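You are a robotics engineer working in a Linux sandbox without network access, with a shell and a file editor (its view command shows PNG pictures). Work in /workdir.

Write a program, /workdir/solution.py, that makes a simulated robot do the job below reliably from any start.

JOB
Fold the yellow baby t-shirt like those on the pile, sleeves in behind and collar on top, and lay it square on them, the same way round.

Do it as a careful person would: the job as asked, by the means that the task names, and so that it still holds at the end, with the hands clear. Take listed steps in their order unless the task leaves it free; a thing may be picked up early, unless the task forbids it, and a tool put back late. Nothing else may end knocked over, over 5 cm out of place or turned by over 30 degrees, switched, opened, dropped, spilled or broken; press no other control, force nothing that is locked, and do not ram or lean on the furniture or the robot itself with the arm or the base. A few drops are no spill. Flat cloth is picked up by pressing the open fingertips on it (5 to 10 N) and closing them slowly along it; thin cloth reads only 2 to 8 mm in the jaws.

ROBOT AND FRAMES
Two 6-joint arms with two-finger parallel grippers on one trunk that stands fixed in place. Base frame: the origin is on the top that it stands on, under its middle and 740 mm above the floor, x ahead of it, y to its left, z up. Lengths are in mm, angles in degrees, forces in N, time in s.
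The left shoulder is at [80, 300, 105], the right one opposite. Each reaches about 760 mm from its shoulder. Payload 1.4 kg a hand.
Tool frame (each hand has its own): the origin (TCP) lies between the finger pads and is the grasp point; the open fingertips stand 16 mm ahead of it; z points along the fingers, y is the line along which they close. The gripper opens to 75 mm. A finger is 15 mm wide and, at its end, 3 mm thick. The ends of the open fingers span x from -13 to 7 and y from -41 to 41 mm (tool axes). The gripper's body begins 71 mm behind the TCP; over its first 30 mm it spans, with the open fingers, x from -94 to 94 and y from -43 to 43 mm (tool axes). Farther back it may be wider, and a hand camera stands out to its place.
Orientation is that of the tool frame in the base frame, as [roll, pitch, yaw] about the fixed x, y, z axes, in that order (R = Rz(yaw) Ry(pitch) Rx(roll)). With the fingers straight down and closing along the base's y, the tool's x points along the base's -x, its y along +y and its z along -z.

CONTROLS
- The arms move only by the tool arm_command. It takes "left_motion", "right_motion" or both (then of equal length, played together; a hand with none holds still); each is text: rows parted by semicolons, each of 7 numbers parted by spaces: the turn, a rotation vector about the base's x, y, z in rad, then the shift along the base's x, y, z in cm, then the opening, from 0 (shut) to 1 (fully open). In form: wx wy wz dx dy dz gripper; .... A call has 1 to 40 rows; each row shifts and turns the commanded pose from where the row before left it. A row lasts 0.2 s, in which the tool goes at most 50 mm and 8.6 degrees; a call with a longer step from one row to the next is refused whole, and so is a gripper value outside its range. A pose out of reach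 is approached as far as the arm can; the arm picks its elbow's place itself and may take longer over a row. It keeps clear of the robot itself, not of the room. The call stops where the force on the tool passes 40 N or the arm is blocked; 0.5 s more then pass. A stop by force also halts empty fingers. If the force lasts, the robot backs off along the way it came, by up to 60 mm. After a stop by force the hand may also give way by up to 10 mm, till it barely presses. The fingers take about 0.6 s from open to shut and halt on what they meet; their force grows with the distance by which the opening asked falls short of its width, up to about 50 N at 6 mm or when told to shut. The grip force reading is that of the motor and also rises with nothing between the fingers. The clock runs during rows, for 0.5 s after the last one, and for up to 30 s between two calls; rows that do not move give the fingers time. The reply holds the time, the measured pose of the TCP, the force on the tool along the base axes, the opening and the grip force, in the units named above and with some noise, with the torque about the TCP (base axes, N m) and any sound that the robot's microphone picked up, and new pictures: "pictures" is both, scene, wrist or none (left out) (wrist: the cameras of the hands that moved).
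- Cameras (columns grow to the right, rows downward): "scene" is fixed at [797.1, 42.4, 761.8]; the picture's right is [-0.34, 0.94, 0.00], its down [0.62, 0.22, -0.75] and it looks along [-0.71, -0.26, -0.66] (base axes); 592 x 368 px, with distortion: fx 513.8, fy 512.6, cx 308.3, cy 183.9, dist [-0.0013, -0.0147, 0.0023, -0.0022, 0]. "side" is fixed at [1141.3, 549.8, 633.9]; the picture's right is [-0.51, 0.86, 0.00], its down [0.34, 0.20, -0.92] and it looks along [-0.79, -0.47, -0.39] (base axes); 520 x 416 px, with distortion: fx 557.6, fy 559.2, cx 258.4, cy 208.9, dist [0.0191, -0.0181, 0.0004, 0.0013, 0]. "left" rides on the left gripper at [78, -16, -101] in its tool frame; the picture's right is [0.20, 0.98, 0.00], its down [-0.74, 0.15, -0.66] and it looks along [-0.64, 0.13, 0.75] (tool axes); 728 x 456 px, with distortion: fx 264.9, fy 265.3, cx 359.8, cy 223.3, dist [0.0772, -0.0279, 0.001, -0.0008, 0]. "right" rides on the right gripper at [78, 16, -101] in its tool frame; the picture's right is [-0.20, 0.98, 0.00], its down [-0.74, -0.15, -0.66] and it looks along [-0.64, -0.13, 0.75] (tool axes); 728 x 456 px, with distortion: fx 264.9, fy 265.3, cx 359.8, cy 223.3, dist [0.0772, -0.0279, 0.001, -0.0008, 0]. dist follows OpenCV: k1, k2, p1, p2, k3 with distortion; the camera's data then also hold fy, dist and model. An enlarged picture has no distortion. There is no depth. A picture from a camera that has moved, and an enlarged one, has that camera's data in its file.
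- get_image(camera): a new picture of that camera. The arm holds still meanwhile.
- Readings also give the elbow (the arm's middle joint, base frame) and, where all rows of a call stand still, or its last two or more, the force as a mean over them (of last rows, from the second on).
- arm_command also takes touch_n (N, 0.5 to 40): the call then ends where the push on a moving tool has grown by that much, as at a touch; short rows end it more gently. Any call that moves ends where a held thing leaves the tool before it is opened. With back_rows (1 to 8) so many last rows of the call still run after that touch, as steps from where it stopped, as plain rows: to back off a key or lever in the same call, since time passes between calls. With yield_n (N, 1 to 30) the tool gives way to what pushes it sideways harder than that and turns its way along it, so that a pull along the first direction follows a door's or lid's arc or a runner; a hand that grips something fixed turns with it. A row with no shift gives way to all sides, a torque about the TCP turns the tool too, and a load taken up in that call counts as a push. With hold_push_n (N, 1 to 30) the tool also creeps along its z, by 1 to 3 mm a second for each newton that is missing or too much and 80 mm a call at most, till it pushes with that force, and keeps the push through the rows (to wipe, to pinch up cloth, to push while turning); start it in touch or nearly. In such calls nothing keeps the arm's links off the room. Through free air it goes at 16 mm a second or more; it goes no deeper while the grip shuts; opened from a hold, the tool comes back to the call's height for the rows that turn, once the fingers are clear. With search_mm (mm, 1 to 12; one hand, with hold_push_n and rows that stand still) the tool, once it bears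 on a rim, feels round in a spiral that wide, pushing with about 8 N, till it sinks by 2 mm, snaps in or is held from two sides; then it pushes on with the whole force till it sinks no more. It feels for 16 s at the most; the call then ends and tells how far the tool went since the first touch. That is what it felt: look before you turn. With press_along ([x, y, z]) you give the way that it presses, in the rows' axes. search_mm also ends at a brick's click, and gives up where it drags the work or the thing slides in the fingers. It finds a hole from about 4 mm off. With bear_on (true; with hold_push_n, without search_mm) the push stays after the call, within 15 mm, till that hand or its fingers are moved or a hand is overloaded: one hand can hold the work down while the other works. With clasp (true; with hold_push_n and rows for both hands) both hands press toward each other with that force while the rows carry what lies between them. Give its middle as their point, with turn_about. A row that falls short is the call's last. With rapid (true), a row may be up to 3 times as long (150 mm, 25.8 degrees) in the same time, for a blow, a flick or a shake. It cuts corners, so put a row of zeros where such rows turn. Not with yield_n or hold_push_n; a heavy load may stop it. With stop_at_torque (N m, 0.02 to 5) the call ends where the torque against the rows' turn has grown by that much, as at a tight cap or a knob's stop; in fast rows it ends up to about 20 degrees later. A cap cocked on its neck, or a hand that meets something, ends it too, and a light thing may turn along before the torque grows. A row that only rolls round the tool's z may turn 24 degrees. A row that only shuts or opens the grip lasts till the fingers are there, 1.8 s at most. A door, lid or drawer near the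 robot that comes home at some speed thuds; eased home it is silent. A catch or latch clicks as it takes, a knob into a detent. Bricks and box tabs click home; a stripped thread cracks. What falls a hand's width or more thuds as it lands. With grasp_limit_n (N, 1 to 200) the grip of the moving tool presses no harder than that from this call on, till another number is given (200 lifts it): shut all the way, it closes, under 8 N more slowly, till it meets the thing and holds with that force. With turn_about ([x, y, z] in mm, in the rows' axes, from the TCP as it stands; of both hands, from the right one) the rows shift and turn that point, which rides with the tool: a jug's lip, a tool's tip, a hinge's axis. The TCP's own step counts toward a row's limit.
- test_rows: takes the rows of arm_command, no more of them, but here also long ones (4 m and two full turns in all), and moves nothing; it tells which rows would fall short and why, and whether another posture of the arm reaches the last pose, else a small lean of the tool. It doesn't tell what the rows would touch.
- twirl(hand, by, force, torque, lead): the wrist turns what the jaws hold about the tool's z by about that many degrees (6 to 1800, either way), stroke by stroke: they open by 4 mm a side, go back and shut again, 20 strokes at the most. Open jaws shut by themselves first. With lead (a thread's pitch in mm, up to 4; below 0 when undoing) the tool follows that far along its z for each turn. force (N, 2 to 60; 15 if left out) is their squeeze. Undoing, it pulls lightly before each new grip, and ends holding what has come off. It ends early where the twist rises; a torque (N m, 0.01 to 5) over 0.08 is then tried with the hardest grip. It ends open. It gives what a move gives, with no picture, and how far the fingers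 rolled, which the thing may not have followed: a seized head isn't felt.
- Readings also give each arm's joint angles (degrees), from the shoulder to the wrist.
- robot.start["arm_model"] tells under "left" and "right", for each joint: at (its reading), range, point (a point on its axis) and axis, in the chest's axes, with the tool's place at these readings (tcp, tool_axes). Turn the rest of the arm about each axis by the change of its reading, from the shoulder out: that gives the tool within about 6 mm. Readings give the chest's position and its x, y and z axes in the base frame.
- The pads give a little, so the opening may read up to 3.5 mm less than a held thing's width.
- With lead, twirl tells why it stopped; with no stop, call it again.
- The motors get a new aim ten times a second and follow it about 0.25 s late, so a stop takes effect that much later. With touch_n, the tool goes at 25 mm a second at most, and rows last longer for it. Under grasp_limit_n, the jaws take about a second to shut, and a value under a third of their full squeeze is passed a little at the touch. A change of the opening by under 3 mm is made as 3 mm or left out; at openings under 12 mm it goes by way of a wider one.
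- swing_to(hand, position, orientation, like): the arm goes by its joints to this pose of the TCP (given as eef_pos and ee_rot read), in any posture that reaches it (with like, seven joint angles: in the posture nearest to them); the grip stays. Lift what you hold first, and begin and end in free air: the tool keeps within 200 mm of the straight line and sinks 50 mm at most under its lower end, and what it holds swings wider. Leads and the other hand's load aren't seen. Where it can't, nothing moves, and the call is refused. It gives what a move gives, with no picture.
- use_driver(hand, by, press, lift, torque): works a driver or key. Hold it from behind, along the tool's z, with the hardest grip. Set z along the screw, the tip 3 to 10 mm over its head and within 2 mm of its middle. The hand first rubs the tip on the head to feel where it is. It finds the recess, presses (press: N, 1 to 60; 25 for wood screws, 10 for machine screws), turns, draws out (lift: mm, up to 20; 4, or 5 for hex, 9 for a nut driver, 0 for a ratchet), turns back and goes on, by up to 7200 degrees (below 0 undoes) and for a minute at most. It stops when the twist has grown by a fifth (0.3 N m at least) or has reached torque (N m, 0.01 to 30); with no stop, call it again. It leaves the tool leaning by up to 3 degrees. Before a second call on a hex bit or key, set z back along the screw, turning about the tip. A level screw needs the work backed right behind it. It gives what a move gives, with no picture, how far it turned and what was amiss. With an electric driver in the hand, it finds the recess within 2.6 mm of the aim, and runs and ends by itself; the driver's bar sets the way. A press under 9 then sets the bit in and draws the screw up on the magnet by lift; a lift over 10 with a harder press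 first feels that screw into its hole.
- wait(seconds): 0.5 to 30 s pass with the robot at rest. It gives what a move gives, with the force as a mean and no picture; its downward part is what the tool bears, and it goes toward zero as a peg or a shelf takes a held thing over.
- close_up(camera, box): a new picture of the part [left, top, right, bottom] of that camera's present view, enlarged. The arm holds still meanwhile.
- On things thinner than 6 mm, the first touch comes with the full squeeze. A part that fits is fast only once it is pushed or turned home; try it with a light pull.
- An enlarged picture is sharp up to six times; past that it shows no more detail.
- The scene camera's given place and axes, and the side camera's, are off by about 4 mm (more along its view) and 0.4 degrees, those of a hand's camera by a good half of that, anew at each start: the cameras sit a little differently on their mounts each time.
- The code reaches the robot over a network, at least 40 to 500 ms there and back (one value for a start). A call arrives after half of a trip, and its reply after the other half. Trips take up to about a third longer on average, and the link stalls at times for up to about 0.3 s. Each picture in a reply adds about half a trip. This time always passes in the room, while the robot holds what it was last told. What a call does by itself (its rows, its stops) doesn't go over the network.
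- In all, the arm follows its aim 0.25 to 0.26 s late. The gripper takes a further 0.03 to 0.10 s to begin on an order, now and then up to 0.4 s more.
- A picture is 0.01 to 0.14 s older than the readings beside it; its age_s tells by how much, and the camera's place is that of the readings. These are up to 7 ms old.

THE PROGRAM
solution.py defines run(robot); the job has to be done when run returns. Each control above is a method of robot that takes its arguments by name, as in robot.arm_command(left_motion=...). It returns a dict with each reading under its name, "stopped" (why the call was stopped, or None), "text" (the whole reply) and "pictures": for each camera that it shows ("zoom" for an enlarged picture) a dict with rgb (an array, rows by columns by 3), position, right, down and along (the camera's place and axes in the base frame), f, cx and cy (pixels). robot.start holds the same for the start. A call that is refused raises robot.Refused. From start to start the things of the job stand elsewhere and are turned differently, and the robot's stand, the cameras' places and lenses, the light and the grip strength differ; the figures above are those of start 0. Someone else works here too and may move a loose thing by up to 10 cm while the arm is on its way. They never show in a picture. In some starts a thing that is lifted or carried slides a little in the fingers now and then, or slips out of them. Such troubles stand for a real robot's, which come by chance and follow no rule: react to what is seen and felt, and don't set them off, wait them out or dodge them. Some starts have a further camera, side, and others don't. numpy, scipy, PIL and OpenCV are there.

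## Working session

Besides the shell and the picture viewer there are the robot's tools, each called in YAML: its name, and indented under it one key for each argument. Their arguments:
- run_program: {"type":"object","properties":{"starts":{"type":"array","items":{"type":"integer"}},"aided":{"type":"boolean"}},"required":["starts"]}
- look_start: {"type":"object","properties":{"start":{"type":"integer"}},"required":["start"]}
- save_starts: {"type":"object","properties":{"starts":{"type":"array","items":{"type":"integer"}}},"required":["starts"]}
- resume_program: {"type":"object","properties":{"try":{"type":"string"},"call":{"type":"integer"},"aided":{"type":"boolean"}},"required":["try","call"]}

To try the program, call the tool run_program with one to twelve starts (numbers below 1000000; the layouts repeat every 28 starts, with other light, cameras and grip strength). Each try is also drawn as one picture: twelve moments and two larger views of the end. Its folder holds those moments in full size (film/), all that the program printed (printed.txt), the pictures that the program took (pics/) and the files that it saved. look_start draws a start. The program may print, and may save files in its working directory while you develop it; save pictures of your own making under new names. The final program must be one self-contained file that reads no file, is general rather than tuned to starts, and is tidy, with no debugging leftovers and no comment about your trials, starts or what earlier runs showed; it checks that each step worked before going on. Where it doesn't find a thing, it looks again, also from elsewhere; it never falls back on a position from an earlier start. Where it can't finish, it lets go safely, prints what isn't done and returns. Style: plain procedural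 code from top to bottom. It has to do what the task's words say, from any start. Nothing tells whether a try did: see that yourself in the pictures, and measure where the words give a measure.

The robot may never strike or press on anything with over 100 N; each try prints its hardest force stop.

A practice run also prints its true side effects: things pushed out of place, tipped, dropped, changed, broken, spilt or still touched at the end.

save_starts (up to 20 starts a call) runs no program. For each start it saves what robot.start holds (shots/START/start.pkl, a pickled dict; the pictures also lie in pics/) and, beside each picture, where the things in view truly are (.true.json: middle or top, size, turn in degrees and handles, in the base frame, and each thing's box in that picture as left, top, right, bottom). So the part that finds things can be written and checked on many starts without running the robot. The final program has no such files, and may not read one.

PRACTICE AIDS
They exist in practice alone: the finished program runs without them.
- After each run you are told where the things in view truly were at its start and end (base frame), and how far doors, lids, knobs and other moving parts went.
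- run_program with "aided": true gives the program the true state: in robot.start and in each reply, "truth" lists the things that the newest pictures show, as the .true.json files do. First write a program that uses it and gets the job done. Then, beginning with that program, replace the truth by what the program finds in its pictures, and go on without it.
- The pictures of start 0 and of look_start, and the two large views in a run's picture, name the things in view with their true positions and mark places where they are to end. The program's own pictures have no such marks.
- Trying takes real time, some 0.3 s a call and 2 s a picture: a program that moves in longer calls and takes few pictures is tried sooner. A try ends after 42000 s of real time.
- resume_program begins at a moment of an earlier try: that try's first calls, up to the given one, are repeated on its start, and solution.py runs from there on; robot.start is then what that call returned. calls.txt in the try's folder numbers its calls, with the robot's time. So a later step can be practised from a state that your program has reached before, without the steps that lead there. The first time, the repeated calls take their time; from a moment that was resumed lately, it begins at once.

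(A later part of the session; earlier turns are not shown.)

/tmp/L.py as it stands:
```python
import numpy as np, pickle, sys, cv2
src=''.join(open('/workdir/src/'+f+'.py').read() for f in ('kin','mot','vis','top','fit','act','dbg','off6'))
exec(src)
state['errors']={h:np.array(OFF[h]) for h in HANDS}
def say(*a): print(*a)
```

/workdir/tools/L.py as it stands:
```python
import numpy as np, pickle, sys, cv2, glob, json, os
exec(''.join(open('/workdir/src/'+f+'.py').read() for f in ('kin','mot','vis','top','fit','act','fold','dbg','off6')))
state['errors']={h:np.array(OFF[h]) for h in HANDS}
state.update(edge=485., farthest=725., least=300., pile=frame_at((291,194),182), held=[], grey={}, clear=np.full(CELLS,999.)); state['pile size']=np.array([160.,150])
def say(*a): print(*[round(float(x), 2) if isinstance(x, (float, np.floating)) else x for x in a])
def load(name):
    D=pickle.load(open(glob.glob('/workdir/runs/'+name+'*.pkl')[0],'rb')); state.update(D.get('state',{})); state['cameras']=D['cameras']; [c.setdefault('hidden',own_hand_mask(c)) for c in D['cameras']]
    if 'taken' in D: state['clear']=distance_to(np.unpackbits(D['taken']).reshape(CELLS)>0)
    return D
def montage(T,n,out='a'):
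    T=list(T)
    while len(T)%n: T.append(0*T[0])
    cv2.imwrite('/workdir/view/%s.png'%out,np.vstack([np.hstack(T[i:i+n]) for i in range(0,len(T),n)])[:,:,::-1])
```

```bash
cd /workdir; cat src/act.py src/mot.py src/dbg.py src/main0.py
```

```text
# ---------------------------------------------------------------- planning a pinch and a carry

SCOOP = 0.2  # this tilt for each mm of cloth sets the outer finger on the table while the inner one is on the cloth
PINCH = 2  # the number of the stop at which the fingers close
# Releases, as steps of (back against the hand's tilt, up, share of that tilt, opening).
BRUSH_OFF = (0.0, 0.0, 1.0, 24.0), (8.0, 2.0, 1.0, 40.0), (18.0, 10.0, 0.6, 56.0), (8.0, 70.0, 0.6, 56.0)
SLIP_OFF = (0.0, 0.0, 1.0, 24.0), (0.0, 2.0, 1.0, 30.0), (7.0, 10.0, 1.0, 36.0), (35.0, 55.0, 1.0, 36.0)
LIFT_OFF = (0.0, 0.0, 1.0, 16.0), (0.0, 2.0, 1.0, 26.0), (3.0, 10.0, 1.0, 28.0), (15.0, 55.0, 0.7, 32.0)
SIDE_OFF = (0.0, 0.0, 1.0, 14.0), (2.0, 2.0, 1.0, 20.0), (14.0, 12.0, 1.0, 22.0), (30.0, 55.0, 0.7, 26.0)
STAND_OFF = (0.0, 0.0, 1.0, 0.0), (0.0, 5.0, 1.0, 0.0), (0.0, 20.0, 1.0, 0.0), (0.0, 75.0, 1.0, 0.0)


def stop(xy, z, turn=0.0, tilt=(0.0, 0.0)):
    """A place of the fingertips, with the hand's turn since the pinch and its wished tilt."""
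    return [xy[0], xy[1], z, turn, *tilt]


def floor_at(spot):
    return PILE_HEIGHT * (np.abs(into(state["pile"], spot)) < state["pile size"] / 2).all()


def action(spots, inwards, ways, release, opening=44.0, slack=25.0, thick=10.0, edge=True):
    """A job for each spot: pinch there, closing along inward give or take slack, carry along the stops of way, and release.

    With edge the inner finger is set on the spot; without, the fingers close on it from the two sides.
    """
    stops = [np.array([stop(spot, floor_at(spot) + z) for spot in spots]) for z in (thick + 65.0, thick + 14.0, 0.0, 14.0)]
    marks = [PINCH]
    for goal in np.swapaxes(np.array(ways, float), 0, 1):
        count = max(length((goal - stops[-1])[:, :3]).max() / 124.0, np.abs(goal - stops[-1])[:, 3].max() / 25.0)
        stops += list(np.linspace(stops[-1], goal, int(count) + 2)[1:])
        marks.append(len(stops) - 1)
    openings = np.r_[opening * (np.arange(len(stops)) <= PINCH), [step[3] for step in release]]
    stops += [goal + [stop(-back * unit(tilt), rise, 0.0, (share - 1.0) * tilt) for tilt in goal[:, 4:]] for back, rise, share, _ in release]
    return [dict(number=i, spot=np.asarray(spots[i], float), end=goal[i, :2], inward=unit(inwards[i]), stops=own, marks=marks,
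                 opening=opening, openings=openings, slack=slack, thick=thick, edge=edge) for i, own in enumerate(np.swapaxes(stops, 0, 1))]


def yaw_for(hand, job, sense):
    way = bearing(hand, job["spot"])
    return way + wrap(heading(job["inward"]) - 90.0 * (sense + 1 - job["edge"]) - way)


def slant_of(sense, angles):
    yaw, lean, tilt = np.moveaxis(angles, -1, 0)
    return lean[..., None] * toward(yaw) + sense * tilt[..., None] * toward(yaw + 90.0)


def route_for(job, sense, angles):
    """A hand's places and axes for its (yaw, lean, tilt) at each stop."""
    axes = tool_axes(angles[..., 0], slant_of(sense, angles))
    places = tcp_for(job["stops"][:, :3], axes, job["openings"])
    places[..., :PINCH + 1, :2] -= sense * toward(angles[..., :PINCH + 1, 0] + 90.0) * job["edge"] * job["opening"] / 2.0
    return places, axes


def awkwardness(hand, job, sense, angles):
    stops, (yaw, lean, tilt) = job["stops"], np.moveaxis(angles, -1, 0)
    twist = yaw - stops[:, 3]
    steady = np.r_[0.3, 1.0, 1.5, 0.3, np.full(len(stops) - 5, 0.12)]
    return np.concatenate([0.02 * lean, 0.02 * tilt, 0.05 * lean[..., [PINCH]],
                           0.15 * ((slant_of(sense, angles) * unit(stops[:, 4:])).sum(-1) - length(stops[:, 4:])),
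                           0.08 * (yaw[..., [PINCH]] - yaw_for(hand, job, sense)), 0.05 * (twist[..., -8:] - twist[..., [PINCH]]),
                           *(steady * np.diff(angle) for angle in (twist, lean, tilt))], -1)


def planned(jobs, senses):
    """The plan for these jobs of the hands with the least awkward angles that leave the arms room, or None."""
    count = len(next(iter(jobs.values()))["stops"])
    if len(jobs) == 2 and unit((jobs["left"]["stops"] - jobs["right"]["stops"])[:, :2])[:, 1].min() < -0.75:
        return None
    start, free = np.zeros((2, count, len(jobs), 3))
    for i, (hand, job) in enumerate(jobs.items()):
        ways, yaw = bearing(hand, job["stops"]), yaw_for(hand, job, senses[i])
        if abs(yaw - ways[PINCH]) > 112.0 + job["slack"]:
            return None
        rolls = np.clip(yaw + job["stops"][:, 3] - ways, -100.0, 100.0)
        start[:, i], free[:, i] = np.c_[ways + rolls, 20.0 * toward(-rolls) * [1.0, senses[i]]], (100.0, 80.0, 80.0)
        start[PINCH, i], free[PINCH, i] = (yaw, 0.0, SCOOP * job["thick"] * job["edge"]), (job["slack"], 45.0, 0.1)

    def routes(x):
        return {hand: route_for(jobs[hand], senses[i], x.reshape(*x.shape[:-1], *start.shape)[..., i, :]) for i, hand in enumerate(jobs)}

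    def room(x):
        own, balls = zip(*(room_for(hand, *route) for hand, route in routes(x).items()))
        apart = gaps(*balls, *(arm_balls(hand, PARKED[hand]) for hand in HANDS if hand not in jobs))
        return np.concatenate([*own, (apart - state["apart"]) / 2.0], -1)

    def cramped(x):
        return 2.0 * np.maximum(0.0, 5.5 - room(x))

    def awkward(x):
        angles = x.reshape(*x.shape[:-1], *start.shape)
        return np.concatenate([awkwardness(hand, jobs[hand], senses[i], angles[..., i, :]) for i, hand in enumerate(jobs)], -1)

    def slopes(x):
        by_stop = cramped(x + 0.01 * np.tile(np.eye(start[0].size), count)) - cramped(x)
        return np.vstack([block_diag(*np.moveaxis(by_stop, 0, -1)), (awkward(x + 0.01 * np.eye(len(x))) - awkward(x)).T]) / 0.01

    fit = least_squares(lambda x: np.r_[cramped(x).ravel(), awkward(x)], start.ravel(), slopes,
                        ((start - free).ravel(), (start + free).ravel()), ftol=3e-3, max_nfev=40)
    note_why(list(jobs), senses, round(fit.cost), room(fit.x).min(1).round(), room(fit.x).argmin(1))
    for hand, (places, axes) in routes(fit.x).items():
        tips = places[PINCH] + (FINGERTIPS + np.outer(SIDES, [0.0, jobs[hand]["opening"] / 2, 0.0])) @ axes[PINCH].T
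        if clear_of_things(tips).min() < 15.0 and not floor_at(jobs[hand]["spot"]):
            return None
    return dict(cost=fit.cost, jobs=jobs, senses=senses, routes=routes(fit.x)) if room(fit.x).min() > 1.5 else None


def first_plan(actions, most=np.inf, orders=None):
    """The best plan, with the hands in one of these orders or in any, for the first of these actions that has one; else None."""
    for jobs in actions:
        plans = [planned(dict(zip(hands, jobs)), senses) for hands in orders or itertools.permutations(HANDS, len(jobs))
                 for senses in itertools.product(SIDES, repeat=len(jobs))]
        plans = [plan for plan in plans if plan and plan["cost"] < most]
        if plans:
            return min(plans, key=lambda plan: plan["cost"])
    return None


def replanned(plan, actions):
    """The plan for the first of these actions that the hands can do with the same grips; else None."""
    plans = (planned({hand: jobs[job["number"]] for hand, job in plan["jobs"].items()}, plan["senses"]) for jobs in actions)
    return next(filter(None, plans), None)


# ---------------------------------------------------------------- pinching and carrying

def holds(hand):
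    return width(hand) > 1.0 and state["last"][hand + "_grip_force"] > 3.5


def let_go(hands):
    poses = {hand: pose(hand) for hand in hands}
    move({hand: [(p + (rise + 22.0 * abs(axes[2, 1])) * UP, axes, 44.0) for rise in (0.0, 2.0, 30.0)] for hand, (p, axes) in poses.items()})


def pinch(jobs, routes, deeper):
    """Presses the open fingertips on the cloth and closes them along it."""
    def over(hand, shift):
        places, axes = routes[hand]
        return places[PINCH] + shift + at(deeper * jobs[hand]["inward"], 0.0), axes[PINCH], jobs[hand]["opening"]

    if not (move({hand: [over(hand, (job["thick"] + 14.0) * UP)] for hand, job in jobs.items()})
            and move({hand: [over(hand, at(0.8 * lag(hand), z)) for z in (14.0, 0.0)] for hand in jobs})):
        return
    rows = {}
    for hand, job in jobs.items():
        wide, count = job["opening"], round(job["opening"] / 12.0)
        along = at(routes[hand][1][PINCH, :, 1], 0.0)
        along *= 1.0 if along[:2] @ job["inward"] > 0 else -1.0
        rows[hand] = [(np.zeros(3), 0.5 * along * side, wide) for side in (-1, 1) * 2]
        rows[hand] += [(np.zeros(3), (0.45 * wide / count if job["edge"] and i < count else 1.2 * (-1) ** i) * along,
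                        max(0.0, 1.0 - (i + 1) / count) * wide) for i in range(count + 1)]
    if not send(rows, hold_push_n=9.0, press_along=[0, 0, -1]):
        move({hand: [(pose(hand)[0] + rise * UP, pose(hand)[1], 0.0) for rise in (1.0, 2.0, 3.0)] for hand in jobs})


def approach(plan, mask):
    """Goes over the plan's spots; tells whether the shirt still lies as in mask."""
    jobs = plan["jobs"].values()
    keep(plan, mask)
    goals = {hand: joints_for(hand, places[0], axes[0])[0] for hand, (places, axes) in plan["routes"].items()}
    cameras = views_from({**PARKED, **goals}, max(job["opening"] for job in jobs))
    height = floor_at(points_of(mask).mean(0)) + 0.6 * max(job["thick"] for job in jobs)
    state["moved"] = has_moved(mask, cameras, height) and not state.get("moved")
    say("MOVED" * int(state["moved"]))
    return not state["moved"]


def grab(plan, mask):
    """Pinches the plan's spots; tells whether all hands hold."""
    jobs, routes = plan["jobs"], plan["routes"]
    if not approach(plan, mask):
        return False
    for deeper in (0.0, 5.0, -3.0):
        pinch(jobs, routes, deeper)
        jobs = {hand: job for hand, job in jobs.items() if not holds(hand)}
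        if not jobs:
            state["apart"] = APART
            return True
        say("MISSED", *jobs)
        let_go(jobs)
    let_go(routes)
    return False


def stops_of(plan, first, last):
    """The numbers of the stops that lead from one stop of the action's way to another; 0 is the pinch."""
    marks = next(iter(plan["jobs"].values()))["marks"]
    return list(range(marks[first] + 1, marks[last] + 1))


def paths_of(plan, numbers):
    return {hand: [(places[i], axes[i], plan["jobs"][hand]["openings"][i]) for i in numbers] for hand, (places, axes) in plan["routes"].items()}


def carry(plan, first=0, last=-1, **options):
    """Carries the cloth along a part of the way, also if some of it slips out; tells whether all hands still hold it."""
    routes, numbers = plan["routes"], stops_of(plan, first, last)
    for attempt in range(4):
        if not numbers or move(paths_of(plan, numbers), **options):
            return all(map(holds, routes))
        nearest = np.argmin(sum(length(places[numbers] - pose(hand)[0]) for hand, (places, _) in routes.items()))
        numbers = numbers[nearest + 1:]
    return False


def finish(plan, first=0):
    """Carries the cloth to the end of the way and lets go; tells whether it was held till then."""
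    held = carry(plan, first)
    if not move(paths_of(plan, range(-4, 0))):
        let_go(plan["routes"])
    say("  held", held)
    return held


def slide(mask, spots, ends):
    """Presses the shut fingers on two spots of the shirt and slides it over the table till they are at ends."""
    plan = first_plan([action(spots, ends - spots, [[stop(end, 0.0)] for end in ends], STAND_OFF, 0.0, slack=90.0, edge=False)])
    if plan and approach(plan, mask):
        move(paths_of(plan, [PINCH - 1]))
        move(paths_of(plan, [PINCH]))
        if move(paths_of(plan, [PINCH] * 4 + [-4]), speed=14.0, hold_push_n=5.0, press_along=[0, 0, -1]):
            move(paths_of(plan, [-2, -1]))
        else:
            let_go(HANDS)


# ---------------------------------------------------------------- moving

PARKED = {"left": np.array([25.0, -20.0, 75.0, 85.0, 0.0, -40.0]),
          "right": np.array([-25.0, -20.0, 75.0, 85.0, 0.0, 40.0])}
JAW = 75.0
APART = 14.0  # the least gap between the two arms


def offset(hand, p, axes, sign):
    """The pose to which the joints' offsets (sign 1) or their reverse (sign -1) take this one."""
    q = joints_for(hand, p, axes)[0]
    points, turns = arm_points(hand, np.array([q, q + sign * state["errors"][hand][JOINT_OFFSETS]]))
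    return p + points[1, -1] - points[0, -1], turns[1] @ turns[0].T @ axes


def as_read(hand, p, axes):
    p, axes = offset(hand, p, axes, -1)
    return p - state["errors"][hand][FOOT_SHIFT], axes


def reading(hand, reply=None):
    reply = reply or state["last"]
    return (np.array(reply[hand + "_eef_pos"], float),
            Rotation.from_euler("xyz", reply[hand + "_ee_rot"], degrees=True).as_matrix())


def pose(hand, reply=None):
    p, axes = reading(hand, reply)
    return offset(hand, p + state["errors"][hand][FOOT_SHIFT], axes, 1)


def lag(hand):
    """From where the hand has come to rest to where it is commanded."""
    return state["aim"][hand][0] - reading(hand)[0]


def joints(hand):
    return joints_for(hand, *pose(hand))[0]


def width(hand):
    return state["last"][hand + "_width"]


def begin(robot):
    state.clear()
    state.update(robot=robot, last=robot.start, farthest=FARTHEST, clear=np.full(CELLS, 999.0), grey={}, held=[], least=np.inf, steps=0,
                 apart=APART)
    state["errors"] = {hand: 0.0 * USUAL_ERRORS for hand in HANDS}
    state["aim"] = {hand: reading(hand) for hand in HANDS}
    state["opening"] = {hand: JAW if width(hand) > 20 else 0.0 for hand in HANDS}


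def send(rows, **options):
    """Plays each hand's rows of (turn, shift, opening); tells whether all of them ran."""
    text = {hand + "_motion": "; ".join(" ".join("%.4f" % v for v in [*turn, *(shift / 10.0), opening / JAW])
                                        for turn, shift, opening in steps) for hand, steps in rows.items()}
    reply = state["last"] = state["robot"].arm_command(**text, **options)
    state["apart"] += 1.5 * ("the other arm" in reply["text"])
    whole = not reply["stopped"] and "out of reach" not in reply["text"]
    for hand, steps in rows.items():
        p, axes = state["aim"][hand]
        for turn, shift, opening in steps:
            p, axes = p + shift, Rotation.from_rotvec(turn).as_matrix() @ axes
        if "hold_push_n" in options:
            p = at(p, reading(hand)[0][2] - 5.0)
        state["aim"][hand] = (p, axes) if whole else reading(hand)
        state["opening"][hand] = opening if whole or width(hand) > 12.0 else 0.0
    log(rows, options, reply)
    return whole


def move(paths, speed=48.0, rest=0, pictures="none", **options):
    """Takes each hand through its (position, axes, opening); both reach their n-th one together."""
    turn_step = 0.0029 * max(speed, 50.0)
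    now = dict(state["aim"])
    rows = {hand: [] for hand in paths}
    for goals in zip(*paths.values()):
        legs = {}
        for hand, (p, axes, opening) in zip(paths, goals):
            p, axes = as_read(hand, p, axes)
            legs[hand] = turn_between(now[hand][1], axes), p - now[hand][0], opening
            now[hand] = p, axes
        count = max(max(length(turn) / turn_step, length(shift) / speed) for turn, shift, _ in legs.values())
        count = max(1, int(np.ceil(count)))
        for hand, (turn, shift, opening) in legs.items():
            rows[hand] += [(turn / count, shift / count, opening)] * count
    for steps in rows.values():
        steps += [(np.zeros(3), np.zeros(3), steps[-1][2])] * rest
    total = len(next(iter(rows.values())))
    if speed > 50.0:
        options["rapid"] = True
    return all(send({hand: steps[first:first + 40] for hand, steps in rows.items()},
                    pictures=pictures if first + 40 >= total else "none", **options) for first in range(0, total, 40))


def sweep(stations):
    """The joint angles of both arms in small steps through these stations."""
    steps = {hand: [] for hand in HANDS}
    for start, end in zip(stations, stations[1:]):
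        longest = 0.0
        for hand in HANDS:
            points, axes = arm_points(hand, np.linspace(start[hand], end[hand], 9))
            turns = Rotation.from_matrix(axes[1:] @ np.swapaxes(axes[:-1], 1, 2)).magnitude()
            longest = max(longest, 8 * length(np.diff(points[:, -1], axis=0)).max() / 85.0, 8 * turns.max() / 0.24)
        for hand in HANDS:
            steps[hand] += list(np.linspace(start[hand], end[hand], int(longest) + 2)[1:])
    return {hand: np.array(q) for hand, q in steps.items()}


def swing_path(goals):
    """A way for both arms to these joint angles (a hand with none stays) that keeps them clear of each other."""
    start = {hand: joints(hand) for hand in HANDS}
    end = {**start, **goals}
    detours = [[], *([{**start, hand: end[hand]}] for hand in HANDS), *([{**start, hand: PARKED[hand]},
               {**end, hand: PARKED[hand]}] for hand in HANDS), [PARKED]]
    found = []
    for detour in detours:
        steps = sweep([start, *detour, end])
        apart = gaps(*(arm_balls(hand, steps[hand]) for hand in HANDS)).min(-1)
        found.append((min(apart.min() - min(apart[-1], APART + 6.0), 0.0), -len(apart), steps))
    steps = max(found, key=lambda way: way[:2])[2]
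    return {hand: [(points[-1], axes) for points, axes in zip(*arm_points(hand, steps[hand]))] for hand in HANDS}


def swing(goals, opening=0.0, **options):
    """Moves the arms through free air to these joint angles, and sets the opening at the end."""
    for attempt in range(4):
        paths = {hand: [(*step, opening if i >= len(path) - 3 else state["opening"][hand]) for i, step in enumerate(path)]
                 for hand, path in swing_path(goals).items()}
        if move(paths, speed=100.0, **options):
            return
        for hand in HANDS:
            points, axes = arm_points(hand, joints(hand) + [7.0 * SIDE[hand], -1.5 * attempt, -2.0, 0.0, 0.0, 0.0])
            move({hand: [(points[-1], axes, JAW / 2)]})
    raise Failed("the arms do not get to where they are sent")

import time, pickle, json, traceback
np.set_printoptions(precision=0, suppress=True, linewidth=200)
T0 = time.time()
def say(*a):
    if a == ('',): return
    with open('log.txt', 'a') as f: print(*[round(float(x), 2) if isinstance(x, (float, np.floating)) else x for x in a], file=f)
def log(rows, options, r):
    s = ' | '.join('%s %s lag%s F%s w%.1f/%d' % (h[0], np.round(pose(h)[0] + pose(h)[1] @ FINGERTIPS).astype(int), np.round(lag(h)).astype(int), np.round(r[h + '_wrist_force']).astype(int), width(h), r[h + '_grip_force']) for h in rows)
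    keys = tuple(k + ':' for k in r if 'reach' not in k and 'sound' not in k) + ('left joints allow', 'right joints allow')
    extra = [l for l in r['text'].split('\n') if l.strip() and not l.startswith(keys)]
    say('  t%.1f real%.0f n%d %s %s %s' % (r['time_s'], time.time() - T0, len(next(iter(rows.values()))), s, 'PUSH' * ('hold_push_n' in options), ('!! ' + ' '.join(extra)[:300]) * bool(extra)))
    note(r)
def note(r):
    for t in r.get('truth', []) or []:
        if t['name'] == 'baby t-shirt': state['truth'] = t
def note_why(*a): state['why'] = state.get('why', [])[-30:] + [a]
def why():
    for w in state.pop('why', []): say('WHY', *w)
def merged(cameras):
    out = np.zeros(CELLS + (3,))
    for c in cameras[::-1]:
        rgb, seen = top_view(c); out[seen] = rgb[seen]
    out[(state['clear'] > 1) & (state['clear'] < 2.5)] = (0, 2, 2)
    return out
def shown(rgb, mask=None, marks=()):
    im = np.clip(rgb * 125, 0, 255).astype(np.uint8).copy()
    if mask is not None: im[mask & ~grown(mask, -1)] = (255, 0, 255)
    for k, m in enumerate(marks):
        c = cell(m); cv2.circle(im, (int(c[1]), int(c[0])), 5, [(255, 0, 0), (0, 0, 255), (0, 255, 0), (0, 255, 255), (255, 255, 255), (0, 0, 0)][k % 6], -1)
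    (x0, y0), (x1, y1) = cell([60, -440]), cell([540, 240])
    return im[x0:x1, y0:y1][::-1, ::-1]
def keep_views(tag, cameras, **more):
    n = state['kept'] = state.get('kept', 0) + (tag != 'held'); name = 'top%02d_%s' % (n, tag) if tag != 'held' else 'held%02d_%04d' % (n, state['last']['time_s'])
    pickle.dump(dict(cameras=cameras, state={k: v for k, v in state.items() if k not in ('robot', 'last', 'why', 'cameras', 'clear')}, taken=np.packbits(state['clear'] < 1), time=state['last']['time_s'], **more), open(name + '.pkl', 'wb'))
    return name
LIMIT = 3000
def keep_cameras(cameras):
    state['cameras'] = cameras
    if time.time() - T0 > LIMIT: raise Failed('practice time is up')
def keep(plan, mask):
    tag = [f.name for f in traceback.extract_stack() if f.name not in ('keep', 'approach', 'grab', 'lay', '<listcomp>')][-1] if plan else 'end'; jobs = [plan['jobs'][h] for h in HANDS if h in plan['jobs']] if plan else []
    name = keep_views(tag, state['cameras'], plan=plan)
    cv2.imwrite(name + '.png', shown(merged(state['cameras']), mask, [j['spot'] for j in jobs] + [j['end'] for j in jobs])[:, :, ::-1])
    t = state.get('truth')
    say('KEPT', name, 't', state['last']['time_s'], 'area', int(mask.sum()), 'cost', plan and round(plan['cost']), t and [np.round(t[k]).astype(int).tolist() for k in ('own_corners', 'neck', 'top_z')] or '')
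def zoom(point, size, cam='side'):
    if cam not in state['robot'].start['pictures'] and state['robot'].start['time_s'] < 1: cam = 'scene'
    c = look(cam); u, v = project(c, point); r = size / 2 * c['lens'][0, 0] / length(point - c['position']); h, w = c['rgb'].shape[:2]
    u, v = np.clip(u, r * 1.25, w - r * 1.25), np.clip(v, r, h - r)
    return state['robot'].close_up(camera=cam, box=[int(u - r * 1.25), int(v - r), int(u + r * 1.25), int(v + r)])


def run(robot):
    begin(robot)
    try:
        if not (calibrate() or calibrate()):
            raise Failed("the hands' cameras cannot be calibrated on the arms' base plates")
        find_table()
        while True:
            packet = fold(*flatten())
            if packet and stack(*packet):
                print("The t-shirt lies folded on the pile.")
                break
    except Failed as failure:
        for hand in filter(holds, HANDS):
            let_go([hand])
        print("Not done:", failure)
    say("END", state["steps"], int(time.time() - T0))
```

```bash
cd /workdir; cat src/top.py src/fit.py; cat src/mk.py; cat tools/sum.sh; cat tools/ed.py
```

```text
# ---------------------------------------------------------------- the table seen from above

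def cell(xy):
    return tuple(np.clip(np.round(np.asarray(xy)[..., :2] - CORNER).astype(int), 0, np.array(CELLS) - 1).T)


def points_of(mask):
    return np.argwhere(mask) + CORNER


def grown(mask, radius):
    change = cv2.dilate if radius > 0 else cv2.erode
    return change(mask.astype(np.uint8), disc(abs(radius))) > 0


def distance_to(mask):
    return cv2.distanceTransform((~mask).astype(np.uint8), cv2.DIST_L2, 5).clip(0.0, 999.0).astype(float)


def largest(mask):
    labels, count = ndimage.label(mask)
    return labels == 1 + np.argmax(np.bincount(labels.ravel())[1:]) if count else mask


def robot_mask(camera):
    """The pixels in which the arms or the mast may hide the table."""
    mask = own_hand_mask(camera).astype(np.uint8)
    groups = [(np.linspace([0, 0, 20], [0, 0, 800], 40), np.r_[48, 45, 42, 35, np.full(36, 26.0)])]
    for hand in HANDS:
        centres, radii = arm_balls(hand, joints(hand))
        count = 15 if hand == camera["hand"] else None
        groups.append((centres[:count], np.clip(radii[:count], 26.0, 44.0)))
    around = np.array([toward(a) for a in range(0, 360, 30)])
    for centres, radii in groups:
        for centre, radius in zip(centres, radii):
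            way = unit(centre - camera["position"])
            across = unit(np.cross(way, [0.3, 0.5, 0.8]))
            rim = project(camera, centre + radius * around @ np.array([across, np.cross(way, across)]))
            if (rim[:, 0] > -5e3).all():
                cv2.fillConvexPoly(mask, rim.astype(np.int32), 1)
    return mask > 0


def top_view(camera, height=6.0):
    """The picture drawn onto a level plane, its colours as multiples of the table's grey, and what is seen of it."""
    if "hidden" not in camera:
        camera["hidden"] = robot_mask(camera)
    grid = np.stack([*np.meshgrid(CORNER[0] + np.arange(0, CELLS[0], 4) + 1.5, CORNER[1] + np.arange(0, CELLS[1], 4) + 1.5,
                                  indexing="ij"), np.full((CELLS[0] // 4, CELLS[1] // 4), height)], -1)
    pixels = project(camera, grid).astype(np.float32)
    pixels = np.nan_to_num(cv2.resize(np.where(pixels < -5e3, np.nan, pixels), CELLS[::-1]), nan=-1e4)
    rgb = cv2.remap(camera["rgb"], pixels, None, cv2.INTER_LINEAR).astype(np.float32) + 1.0
    clear = np.pad(~camera["hidden"][3:-3, 3:-3], 3).astype(np.uint8)
    seen = cv2.remap(clear, pixels, None, cv2.INTER_NEAREST) > 0
    if "grey" not in camera:
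        (x0, y0), (x1, y1) = cell([100, -600]), cell([400, 450])
        sample = rgb[x0:x1:4, y0:y1:4][seen[x0:x1:4, y0:y1:4]]
        known = state["grey"].get(camera["hand"], np.full(3, 128.0))
        warmth = np.log(sample[:, 1] / sample[:, 2] * known[2] / known[1])
        if camera["hand"] not in state["grey"] and len(sample):
            warmth -= np.percentile(warmth, 15)
        table = sample[(np.abs(warmth) < 0.07) & (sample[:, 0] > 0.55 * known[0])]
        camera["grey"] = np.median(table[table[:, 0] < 1.3 * np.percentile(table[:, 0], 15)], axis=0) if len(table) > 500 else known
    return rgb / camera["grey"], seen


def is_yellow(rgb):
    return (rgb[..., 1] > 1.52 * rgb[..., 2]) & (rgb[..., 0] > 1.05 * rgb[..., 1]) & (rgb[..., 0] > 0.12)


def cloth_in(camera, height):
    """The shirt's cells in a camera's top view, with its print, and the cells that the camera sees."""
    rgb, seen = top_view(camera, height)
    yellow = is_yellow(rgb) & seen
    between = distance_to(distance_to(yellow) > 30.0) > 30.0
    return ndimage.binary_fill_holes(grown(grown(yellow | (between & (rgb[..., 0] > 1.3)), 3), -3)) & seen, seen


def has_moved(mask, cameras, height):
    """Whether the cameras see the shirt clearly beside the place that mask gives."""
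    views = [cloth_in(camera, height) for camera in cameras]
    votes = sum(2.0 * cloth - seen for cloth, seen in views)[::3, ::3].astype(np.float32)
    misfit = votes.clip(0.0).sum() - cv2.matchTemplate(np.pad(votes, 40), mask[::3, ::3].astype(np.float32), cv2.TM_CCORR)
    say("  gone", 3 * (np.array(np.unravel_index(misfit.argmin(), misfit.shape)) - 40), int(misfit.min()), int(misfit[39:42, 39:42].min()))
    return misfit.min() < 0.6 * misfit[39:42, 39:42].min() - 60.0


def shirt_mask(cameras, height=8.0):
    """Where the shirt is in all cameras that see the place; the first two give its outline."""
    some, every = np.zeros(CELLS, bool), np.ones(CELLS, bool)
    for i, camera in enumerate(cameras):
        cloth, seen = cloth_in(camera, height)
        some |= cloth
        every &= (cloth if i < 2 else grown(cloth, 4)) | ~seen
    return ndimage.binary_fill_holes(largest(grown(grown(some & every, -2), 2)))


# ---------------------------------------------------------------- shapes

# The flat t-shirt as (u, v): u runs from the hem to the collar, v from the middle to the side.
SHIRT_LENGTH, HALF_WIDTH = 325.0, 122.0
SIDES = (1.0, -1.0)
PILE_HEIGHT = 40.0
CLEAR_COLLAR = 0.7


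def box(frame, u, v):
    """The cells between these limits of a frame's two coordinates."""
    corners = out_of(frame, [(u[0], v[0]), (u[1], v[0]), (u[1], v[1]), (u[0], v[1])]) - CORNER
    return cv2.fillConvexPoly(np.zeros(CELLS, np.uint8), np.round(8 * corners[:, ::-1]).astype(np.int32), 1, shift=3) > 0


def extent(mask, frame, axis, place):
    """The least and the greatest coordinate of the mask along one axis of the frame, at this place on the other."""
    points = into(frame, points_of(mask))
    off = np.abs(points[:, 1 - axis] - place)
    return np.percentile(points[off < off.min() + 5.0, axis], [0.3, 99.7])


def edge_at(mask, frame, u, side):
    return (side * extent(mask, frame, 1, u)).max()


def corners_of(mask):
    """The outline's corners on the table, counter-clockwise: (point, direction into the cloth, angle)."""
    rim = max(cv2.findContours(mask.astype(np.uint8), cv2.RETR_EXTERNAL, cv2.CHAIN_APPROX_NONE)[0], key=len)
    rim = ndimage.gaussian_filter1d(rim[:, 0, ::-1] + CORNER, 2.0, axis=0, mode="wrap")
    before, after = unit(np.roll(rim, 40, 0) - rim), unit(np.roll(rim, -40, 0) - rim)
    angles = (heading(before) - heading(after)) % 360.0
    sharpest = (angles == ndimage.minimum_filter1d(angles, 61, mode="wrap")) & (angles < 150.0)
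    return [(rim[i], unit(before[i] + after[i]), angles[i]) for i in np.flatnonzero(sharpest & (rim[:, 0] < state["edge"] + 8.0))]


def hem_in(mask, held):
    """The frame in the middle of an end that is as wide, straight and square as the hem, or None.

    An end between the places where the hands have let go needs to fit less well.
    """
    found = []
    for (a, _, one), (b, _, other) in itertools.permutations(corners_of(mask), 2):
        if abs(length(a - b) / 2 - HALF_WIDTH + 8.0) < 18.0 and max(abs(one - 93.0), abs(other - 93.0)) < 35.0:
            frame = frame_at((a + b) / 2, heading(b - a) + 90.0)
            bends = [extent(mask, frame, 0, v)[0] for v in (-75.0, -25.0, 25.0, 75.0)]
            sides = [edge_at(mask, frame, u, side) - HALF_WIDTH + 4.0 for u in (35.0, 75.0) for side in SIDES]
            slope, start = np.polyfit((-75.0, -25.0, 25.0, 75.0), bends, 1)
            known = len(held) == 2 and length(np.mean(held, 0) - frame[0]) < 50.0
            found.append((max(np.abs(bends).max(), 0.7 * np.abs(sides).max()) - 8.0 * known,
                          frame_at(out_of(frame, (start, 0.0)), heading(frame[1][0]) - np.degrees(slope))))
    misfit, frame = min(found, key=lambda hem: hem[0], default=(np.inf, None))
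    return frame if misfit < 20.0 and mask.sum() > 42000 else None


def is_face_up(cameras, mask, hem):
    """Whether the body shows its print or, with the shoulders turned over onto it, these show no front neckline."""
    if extent(mask, hem, 0, 0.0)[1] < SHIRT_LENGTH - 60.0:
        return collar_in(cameras[:2], mask, 15.0, heading(-hem[1][0]) + np.array([-20.0, 0.0, 20.0]))[1] < CLEAR_COLLAR
    rgb, seen = top_view(cameras[0])
    return (grown(mask, -3) & seen & ~is_yellow(rgb) & (rgb[..., 1] > 0.9)).sum() > 600


def table_edge(camera):
    """How far ahead the table's grey top ends."""
    rgb, seen = top_view(camera, 0.0)
    (x0, y0), (_, y1) = cell([350.0, -300.0]), cell([350.0, 40.0])
    grey = np.abs(np.log(rgb[..., 0] / rgb[..., 2])) < 0.18
    bare = seen & ~is_yellow(rgb)
    other = (bare & ~grey)[x0:, y0:y1].sum(1) > (bare & grey)[x0:, y0:y1].sum(1) + 10
    return min(350.0 + np.argmax(np.r_[other, True]), FARTHEST)


def basket_cells(camera):
    """The cells within a bright rim that stands on the table."""
    rgb, seen = top_view(camera, 54.0)
    light = np.log(cv2.GaussianBlur(rgb[..., 0], (0, 0), 2.0))
    rim = (cv2.morphologyEx(light, cv2.MORPH_GRADIENT, disc(4)) > 0.18) & (light > 0.15)
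    rim &= grown(seen, -6) & (distance_to(cloth_in(camera, 54.0)[0]) > 10.0)
    rim[cell([state["edge"] - 45.0, 0.0])[0]:] = False
    found = np.zeros(CELLS, bool)
    labels, count = ndimage.label(distance_to(rim) < 24.0)
    for label in range(1, count + 1):
        hull = cv2.convexHull(cv2.findNonZero((rim & (labels == label)).astype(np.uint8)))
        if cv2.contourArea(hull) > 6000:
            inside = cv2.fillConvexPoly(np.zeros(CELLS, np.uint8), hull, 1) > 0
            found |= inside & (1.015 < np.median(rgb[inside, 0] / rgb[inside, 1]) < 1.15)
    return found


def pile_cells(camera):
    """The cells of the pile's pale green top in a camera's view, and those in which it would show."""
    rgb, seen = top_view(camera, PILE_HEIGHT - 12.0)
    red, green, blue = np.moveaxis(cv2.GaussianBlur(rgb, (0, 0), 1.5), -1, 0)
    seen = seen & ~grown(is_yellow(rgb), 5)
    return grown(grown((green > 1.04 * red) & (green > 1.04 * blue) & (green > 0.5) & seen, -3), 3), seen


def fitted_box(votes, size, frame, inertia=0.0):
    """The frame near this one in which a box of that size gathers the most votes; each mm or degree of change costs inertia."""
    def cost(x):
        return inertia * length(x - start) - votes[box(frame_at(x[:2], x[2]), *np.outer(size, (-0.5, 0.5)))].sum()

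    start = np.r_[frame[0], heading(frame[1][0])]
    simplex = start + np.vstack([np.zeros(3), np.diag([15.0, 15.0, 5.0])])
    fit = minimize(cost, start, method="Nelder-Mead", options=dict(initial_simplex=simplex, xatol=0.3, fatol=10.0))
    return frame_at(fit.x[:2], fit.x[2])


def pile_in(camera):
    """The frame in the middle of the pile, pointing to its collar, and its length and width; None unless all of it shows."""
    found, seen = pile_cells(camera)
    found = ndimage.binary_fill_holes(largest(grown(grown(found, 6), -6)))
    if not 15000 < found.sum() < 36000 or (grown(found, 4) & ~seen).sum() > 300:
        return None
    middle, _, turn = cv2.minAreaRect(points_of(found).astype(np.float32))
    light = cv2.GaussianBlur(np.log(top_view(camera, PILE_HEIGHT - 2.0)[0].sum(2)), (0, 0), 2.0)
    grooves = np.maximum(cv2.morphologyEx(light, cv2.MORPH_BLACKHAT, disc(11)) - 0.03, 1e-6) * grown(found, -12)
    collar = heading(ndimage.center_of_mass(grooves) + CORNER - middle)
    frame = frame_at(middle, turn + 90.0 * np.round(wrap(collar - turn) / 90.0))
    size = np.sqrt(12.0) * into(frame, points_of(found)).std(0)
    return fitted_box(2.0 * found - 1.0, size, frame), size


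def arc(radius, facing, span):
    """A filter that averages over an arc about its middle."""
    kernel = np.zeros((121, 121), np.float32)
    np.add.at(kernel, tuple(np.round(60 + radius * toward(facing + np.linspace(-span, span, 200))).astype(int).T), 1 / 200)
    return kernel


def collar_in(cameras, mask, height, facings):
    """The frame in the middle of a front neckline within the mask, pointing away from the chest, and how clear it is."""
    (x0, y0), (x1, y1) = cell(points_of(mask).min(0) - 20.0), cell(points_of(mask).max(0) + 20.0)
    found = []
    for camera in cameras:
        rgb, seen = top_view(camera, height)
        light = cv2.GaussianBlur(np.log(rgb[x0:x1, y0:y1, :2].sum(2)), (0, 0), 1.0)
        lines = np.clip(cv2.morphologyEx(light, cv2.MORPH_BLACKHAT, disc(5)) / 0.12, 0.0, 1.0) * (grown(mask, -2) & seen)[x0:x1, y0:y1]
        thick = cv2.GaussianBlur(cv2.dilate(lines, disc(1)), (0, 0), 1.0)
        for facing in facings:
            seam = arc(50.5, facing + 180.0, 80.0) + 0.4 * arc(38.5, facing + 180.0, 80.0) - arc(60.0, facing + 180.0, 80.0)
            score = cv2.filter2D(thick, -1, seam, borderType=cv2.BORDER_CONSTANT)
            found.append((frame_at(CORNER + (x0, y0) + np.unravel_index(score.argmax(), score.shape), facing), score.max()))
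    return max(found, key=lambda collar: collar[1])

def run(robot):
    begin(robot); find_table(); state['edge'] = 500.0
    if robot.scene == 6: stack(find_things()[1], frame_at((160, -45), 0))
    else: stack(*fold(find_things()[1], frame_at((160, -45), 0)))
#!/bin/bash
# compact story of runs
cd /workdir; W=130 tools/lg.sh "$@" | grep -v '  pile \[\|^EDGE' | sed 's/\.\([] ,]\)/\1/g; s/  */ /g; s/^SPREAD.*)\] /SP /; s/ True 430.0//; s/^ t[0-9].*!! /!!/; s/\[ /[/g; s/-0\b/0/g; s/widths //; s/short //; s/sleeves //; s/ \[[01], [01], [01], [01]\]//'"; s/[(]'\(.\)[a-z]*', '\(.\)[a-z]*'[)]/\1\2/g" | awk '/^==/{printf "\n%s\n",$0;next}{printf "%s;",$0}' | cut -c1-${C:-2600}
import os; os.chdir('/workdir')
def sub(f,*pairs):
    s=open('src/'+f.replace('.py','')+'.py').read()
    for a,b in zip(pairs[::2],pairs[1::2]):
        assert s.count(a)==1,(f,a,s.count(a)); s=s.replace(a,b)
    open('src/'+f.replace('.py','')+'.py','w').write(s)
def cut(f,a,b,new):
    s=open('src/'+f.replace('.py','')+'.py').read(); i=s.index(a); j=s.index(b,i) if b else len(s); open('src/'+f.replace('.py','')+'.py','w').write(s[:i]+new+s[j:])
```

```bash
cd /workdir; cat tools/mock.py; cat tools/feas.py; grep -n "n4\|n3" /tmp/mock/log.txt | tail -8 | cut -c1-200
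```

```text
"""Kinematic stand-in for the robot, to catch code errors and bad poses."""
import sys, pickle, os, runpy, numpy as np, cv2
sys.path.insert(0,'/workdir/tools'); sys.path.insert(0,'/workdir/src')
import kin, cam as C
from scipy.spatial.transform import Rotation as Rot
R=[(0,122),(195,122),(195,162),(250,190),(295,103),(325,43),(315,0)]
SHIRT=np.array(R+[(u,-v) for u,v in R[::-1]],float)
def clipv(P,lo,hi): return np.c_[P[:,0],np.clip(P[:,1],lo,hi)]
X0,YC=[float(v) for v in os.environ.get('PLACE','160,-56').split(',')]
F=np.array([X0,YC]); D=np.array([0,0])
SCENES=[np.array([(200,-300),(400,-250),(350,-100),(220,-150.)]),np.c_[390-np.minimum(SHIRT[:,0],230),SHIRT[:,1]-130],np.c_[290+SHIRT[:,1],15-np.minimum(SHIRT[:,0],200)],SHIRT+F,clipv(SHIRT,-200,75)+F+D,clipv(SHIRT,-73,73)+F+D,np.c_[np.maximum(SHIRT[:,0],167),clipv(SHIRT,-77,77)[:,1]]+F+D]
class Mock:
    class Refused(Exception): pass
    def __init__(s,n,poly=None):
        s.start=pickle.load(open(f'/workdir/shots/{n}/start.pkl','rb')); s.t=0; s.held=0; s.rng=np.random.default_rng(n)
        s.p={h:np.array(s.start[h+'_eef_pos']) for h in kin.HANDS}; s.R={h:Rot.from_euler('xyz',s.start[h+'_ee_rot'],degrees=True).as_matrix() for h in kin.HANDS}
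        s.p0=dict(s.p); s.R0=dict(s.R); s.w={h:75. for h in kin.HANDS}; s.place(); s.calls=0; s.scene=int(os.environ.get('SCENE',0)); s.holding=False
        import json,glob
        s.pile=[t for f in glob.glob(f'/workdir/shots/{n}/pics/*.true.json') for t in json.load(open(f))['things'] if t['name'].startswith('folded') and t['centre'][2]>20]
    def place(s):
        a=s.rng.normal(0,12); s.M=kin.rot('z',a)[:2,:2]; s.o=np.array([150,-130])+s.rng.normal(0,10,2)
    def truth(s):
        w=lambda p:(list(s.M@np.array(p,float)+s.o)+[2.])
        return [dict(name='baby t-shirt',own_corners=[[*SCENES[min(s.scene,len(SCENES)-1)][i],2.] for i in (0,-1,3,-4)],neck=w((320,0)),centre=w((160,0)),lies_open=0.7,top_z=10)]+s.pile[:1]
    def pic(s,name):
        c=dict(s.start['pictures'][name])
        if name in s.p:
            T=s.R[name]@s.R0[name].T; c['position']=s.p[name]+T@(c['position']-s.p0[name])
            for k in('right','down','along'): c[k]=T@c[k]
        H,W=c['rgb'].shape[:2]; im=np.full((H,W,3),(130,126,118),np.uint8)
        def fill(P,z,col):
            P=np.concatenate([np.linspace(a,b,12) for a,b in zip(P,np.roll(P,-1,0))]); uv=C.project(c,np.c_[P,np.full(len(P),z)]); uv=uv[uv[:,0]>-5e3]
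            if len(uv)>2: cv2.fillPoly(im,[uv.astype(np.int32)],col)
        for t in s.pile[:1]: fill(np.array([(-74,-80),(74,-80),(74,80),(-74,80)])@kin.rot('z',t['yaw'])[:2,:2].T+t['centre'][:2],40,(145,158,128))
        for t in s.pile[:1]: fill(np.array([(-20,40),(20,40),(20,46),(-20,46)])@kin.rot('z',t['yaw'])[:2,:2].T+t['centre'][:2],40,(95,104,84))
        fill(SCENES[min(s.scene,len(SCENES)-1)],5,(190,150,70)); c['rgb']=im; return c
    def reply(s,pics=()):
        r=dict(stopped=None,text='',time_s=s.t,pictures={n:s.pic(n) for n in pics},truth=s.truth())
        for h in s.p: r.update({h+'_eef_pos':list(s.p[h]),h+'_ee_rot':list(Rot.from_matrix(s.R[h]).as_euler('xyz',degrees=True)),h+'_width':s.w[h],h+'_wrist_force':[0,0,0],h+'_grip_force':10})
        return r
    def arm_command(s,left_motion=None,right_motion=None,pictures='none',rapid=False,**kw):
        M={h:np.array([[float(v) for v in r.split()] for r in m.split(';')]) for h,m in(('left',left_motion),('right',right_motion)) if m}
        n={len(m) for m in M.values()}; assert len(n)==1 and max(n)<=40; n=max(n); k=3 if rapid else 1; s.calls+=1; st=None; warn={}
        for i in range(n):
            for h,m in M.items():
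                r=m[i]; assert np.linalg.norm(r[3:6])<=5*k+1e-3 and np.linalg.norm(r[:3])<=0.1501*k and 0<=r[6]<=1,(h,r)
                s.p[h]=s.p[h]+r[3:6]*10; s.R[h]=Rot.from_rotvec(r[:3]).as_matrix()@s.R[h]; s.w[h]=max(r[6]*75,4.0*s.holding)
                q,mg=G['joints_for'](h,*G['offset'](h,s.p[h],s.R[h],1))
                mg=mg.min()
                if mg<-1.5: warn[h,'joint']=(i,q.round(),round(mg),s.p[h].round())
                rm=G['room_for'](h,*G['offset'](h,s.p[h],s.R[h],1))[0].min()
                if rm<min(mg,0)-1: warn[h,'self']=(i,round(rm*2+10),s.p[h].round())
                b=G['arm_balls'](h,q)
                if (b[0][17:,2]-b[1][17:]).min()<0: warn[h,'table']=(i,s.p[h].round())
            g=G['gaps'](*[G['arm_balls'](h,G['joints_for'](h,s.p[h],s.R[h])[0]) for h in s.p]).min()
            if g<5: warn['arms']=(i,round(g),s.p['left'].round(),s.p['right'].round())
        if 'hold_push_n' in kw:
            s.scene+=1; s.holding=True
            for h in M: s.w[h]=4.0
        if s.holding: s.held+=n*0.2+0.7
        if min(s.w[h] for h in M)>10: s.holding=False
        for k,v in warn.items(): print('WARN call',s.calls,k,v)
        s.t+=n*0.2+0.7
        r=s.reply({'none':[],'wrist':list(M),'scene':['scene'],'both':['scene']+list(M)}[pictures]); r['stopped']=st; return r
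    def get_image(s,camera): return dict(pictures={camera:s.pic(camera)},text='',stopped=None,truth=s.truth())
    def close_up(s,camera,box):
        c=s.pic(camera); l,t,r,b=box; k=c['rgb'].shape[1]/(r-l); c['rgb']=cv2.resize(c['rgb'][int(t):int(b),int(l):int(r)],None,fx=k,fy=k)
        c['f']*=k; c['cx']=(c['cx']-l)*k; c['cy']=(c['cy']-t)*k; c.pop('fy'); c.pop('dist'); return dict(pictures={'zoom':c},text='',stopped=None)
    def wait(s,seconds): s.t+=seconds; return s.reply()
if __name__=='__main__':
    os.makedirs('/tmp/mock',exist_ok=True); os.chdir('/tmp/mock'); os.system('rm -f /tmp/mock/*')
    G={}; exec(open('/workdir/solution.py').read(),G); G['OFF']={h:np.zeros(15) for h in kin.HANDS}; G['calibrate']=lambda:True
    for n in sys.argv[1:]:
        m=Mock(int(n)); G['run'](m); print('mock',n,'t',round(m.t),'held',round(m.held),'calls',m.calls)
exec(open('/workdir/tools/L.py').read())
import time
R=[(0,122),(195,122),(195,162),(250,190),(295,103),(325,43),(315,0)]
SHIRT=np.array(R+[(u,-v) for u,v in R[::-1]],float)
def poly(frame,P): return cv2.fillPoly(np.zeros(CELLS,np.uint8),[np.round(out_of(frame,P)-CORNER)[:,::-1].astype(np.int32)],1)>0
def clipv(P,lo,hi): return np.c_[P[:,0],np.clip(P[:,1],lo,hi)]
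PILES=[p for p in json.load(open('/workdir/tools/piles.json')) if len(p)>1]
def setup(p):
    state['pile']=frame_at(p[1:3],p[3]+90); state['pile size']=np.array([166.,152]); state['edge']=p[1]+200 if p[2]>0 else FARTHEST; state['farthest']=FARTHEST+150*(p[2]>0)
    state['clear']=(distance_to(box(state['pile'],(-65,65),(-60,60)))-15).clip(0)
    if p[2]<0: state['clear']=np.minimum(state['clear'],distance_to(box(frame_at((421,227),8),(-105,105),(-120,120))))
state['errors']={h:np.zeros(15) for h in HANDS}
16:  t26.4 real2 n4 r [187 -24  86] lag[ 0  0 -5] F[0 0 0] w26.0/10 | l [397 -41  89] lag[ 0  0 -5] F[0 0 0] w26.0/10  
31:  t46.4 real3 n3 l [ 187 -102   24] lag[ 0  0 -5] F[0 0 0] w4.0/10 | r [398 -76  30] lag[ 0  0 -5] F[0 0 0] w4.0/10  
32:  t47.9 real3 n4 l [187 -72  88] lag[ 0  0 -5] F[0 0 0] w26.0/10 | r [398 -46  90] lag[ 0  0 -5] F[0 0 0] w26.0/10  
46:  t69.1 real5 n4 r [ 428 -106   98] lag[ 0  0 -5] F[0 0 0] w32.0/10 | l [429  15 103] lag[ 0  0 -5] F[0 0 0] w32.0/10  
60:  t91.1 real9 n3 r [193 203 170] lag[ 0  0 -5] F[0 0 0] w4.0/10 | l [178 308 167] lag[ 0  0 -5] F[0 0 0] w4.0/10  
```

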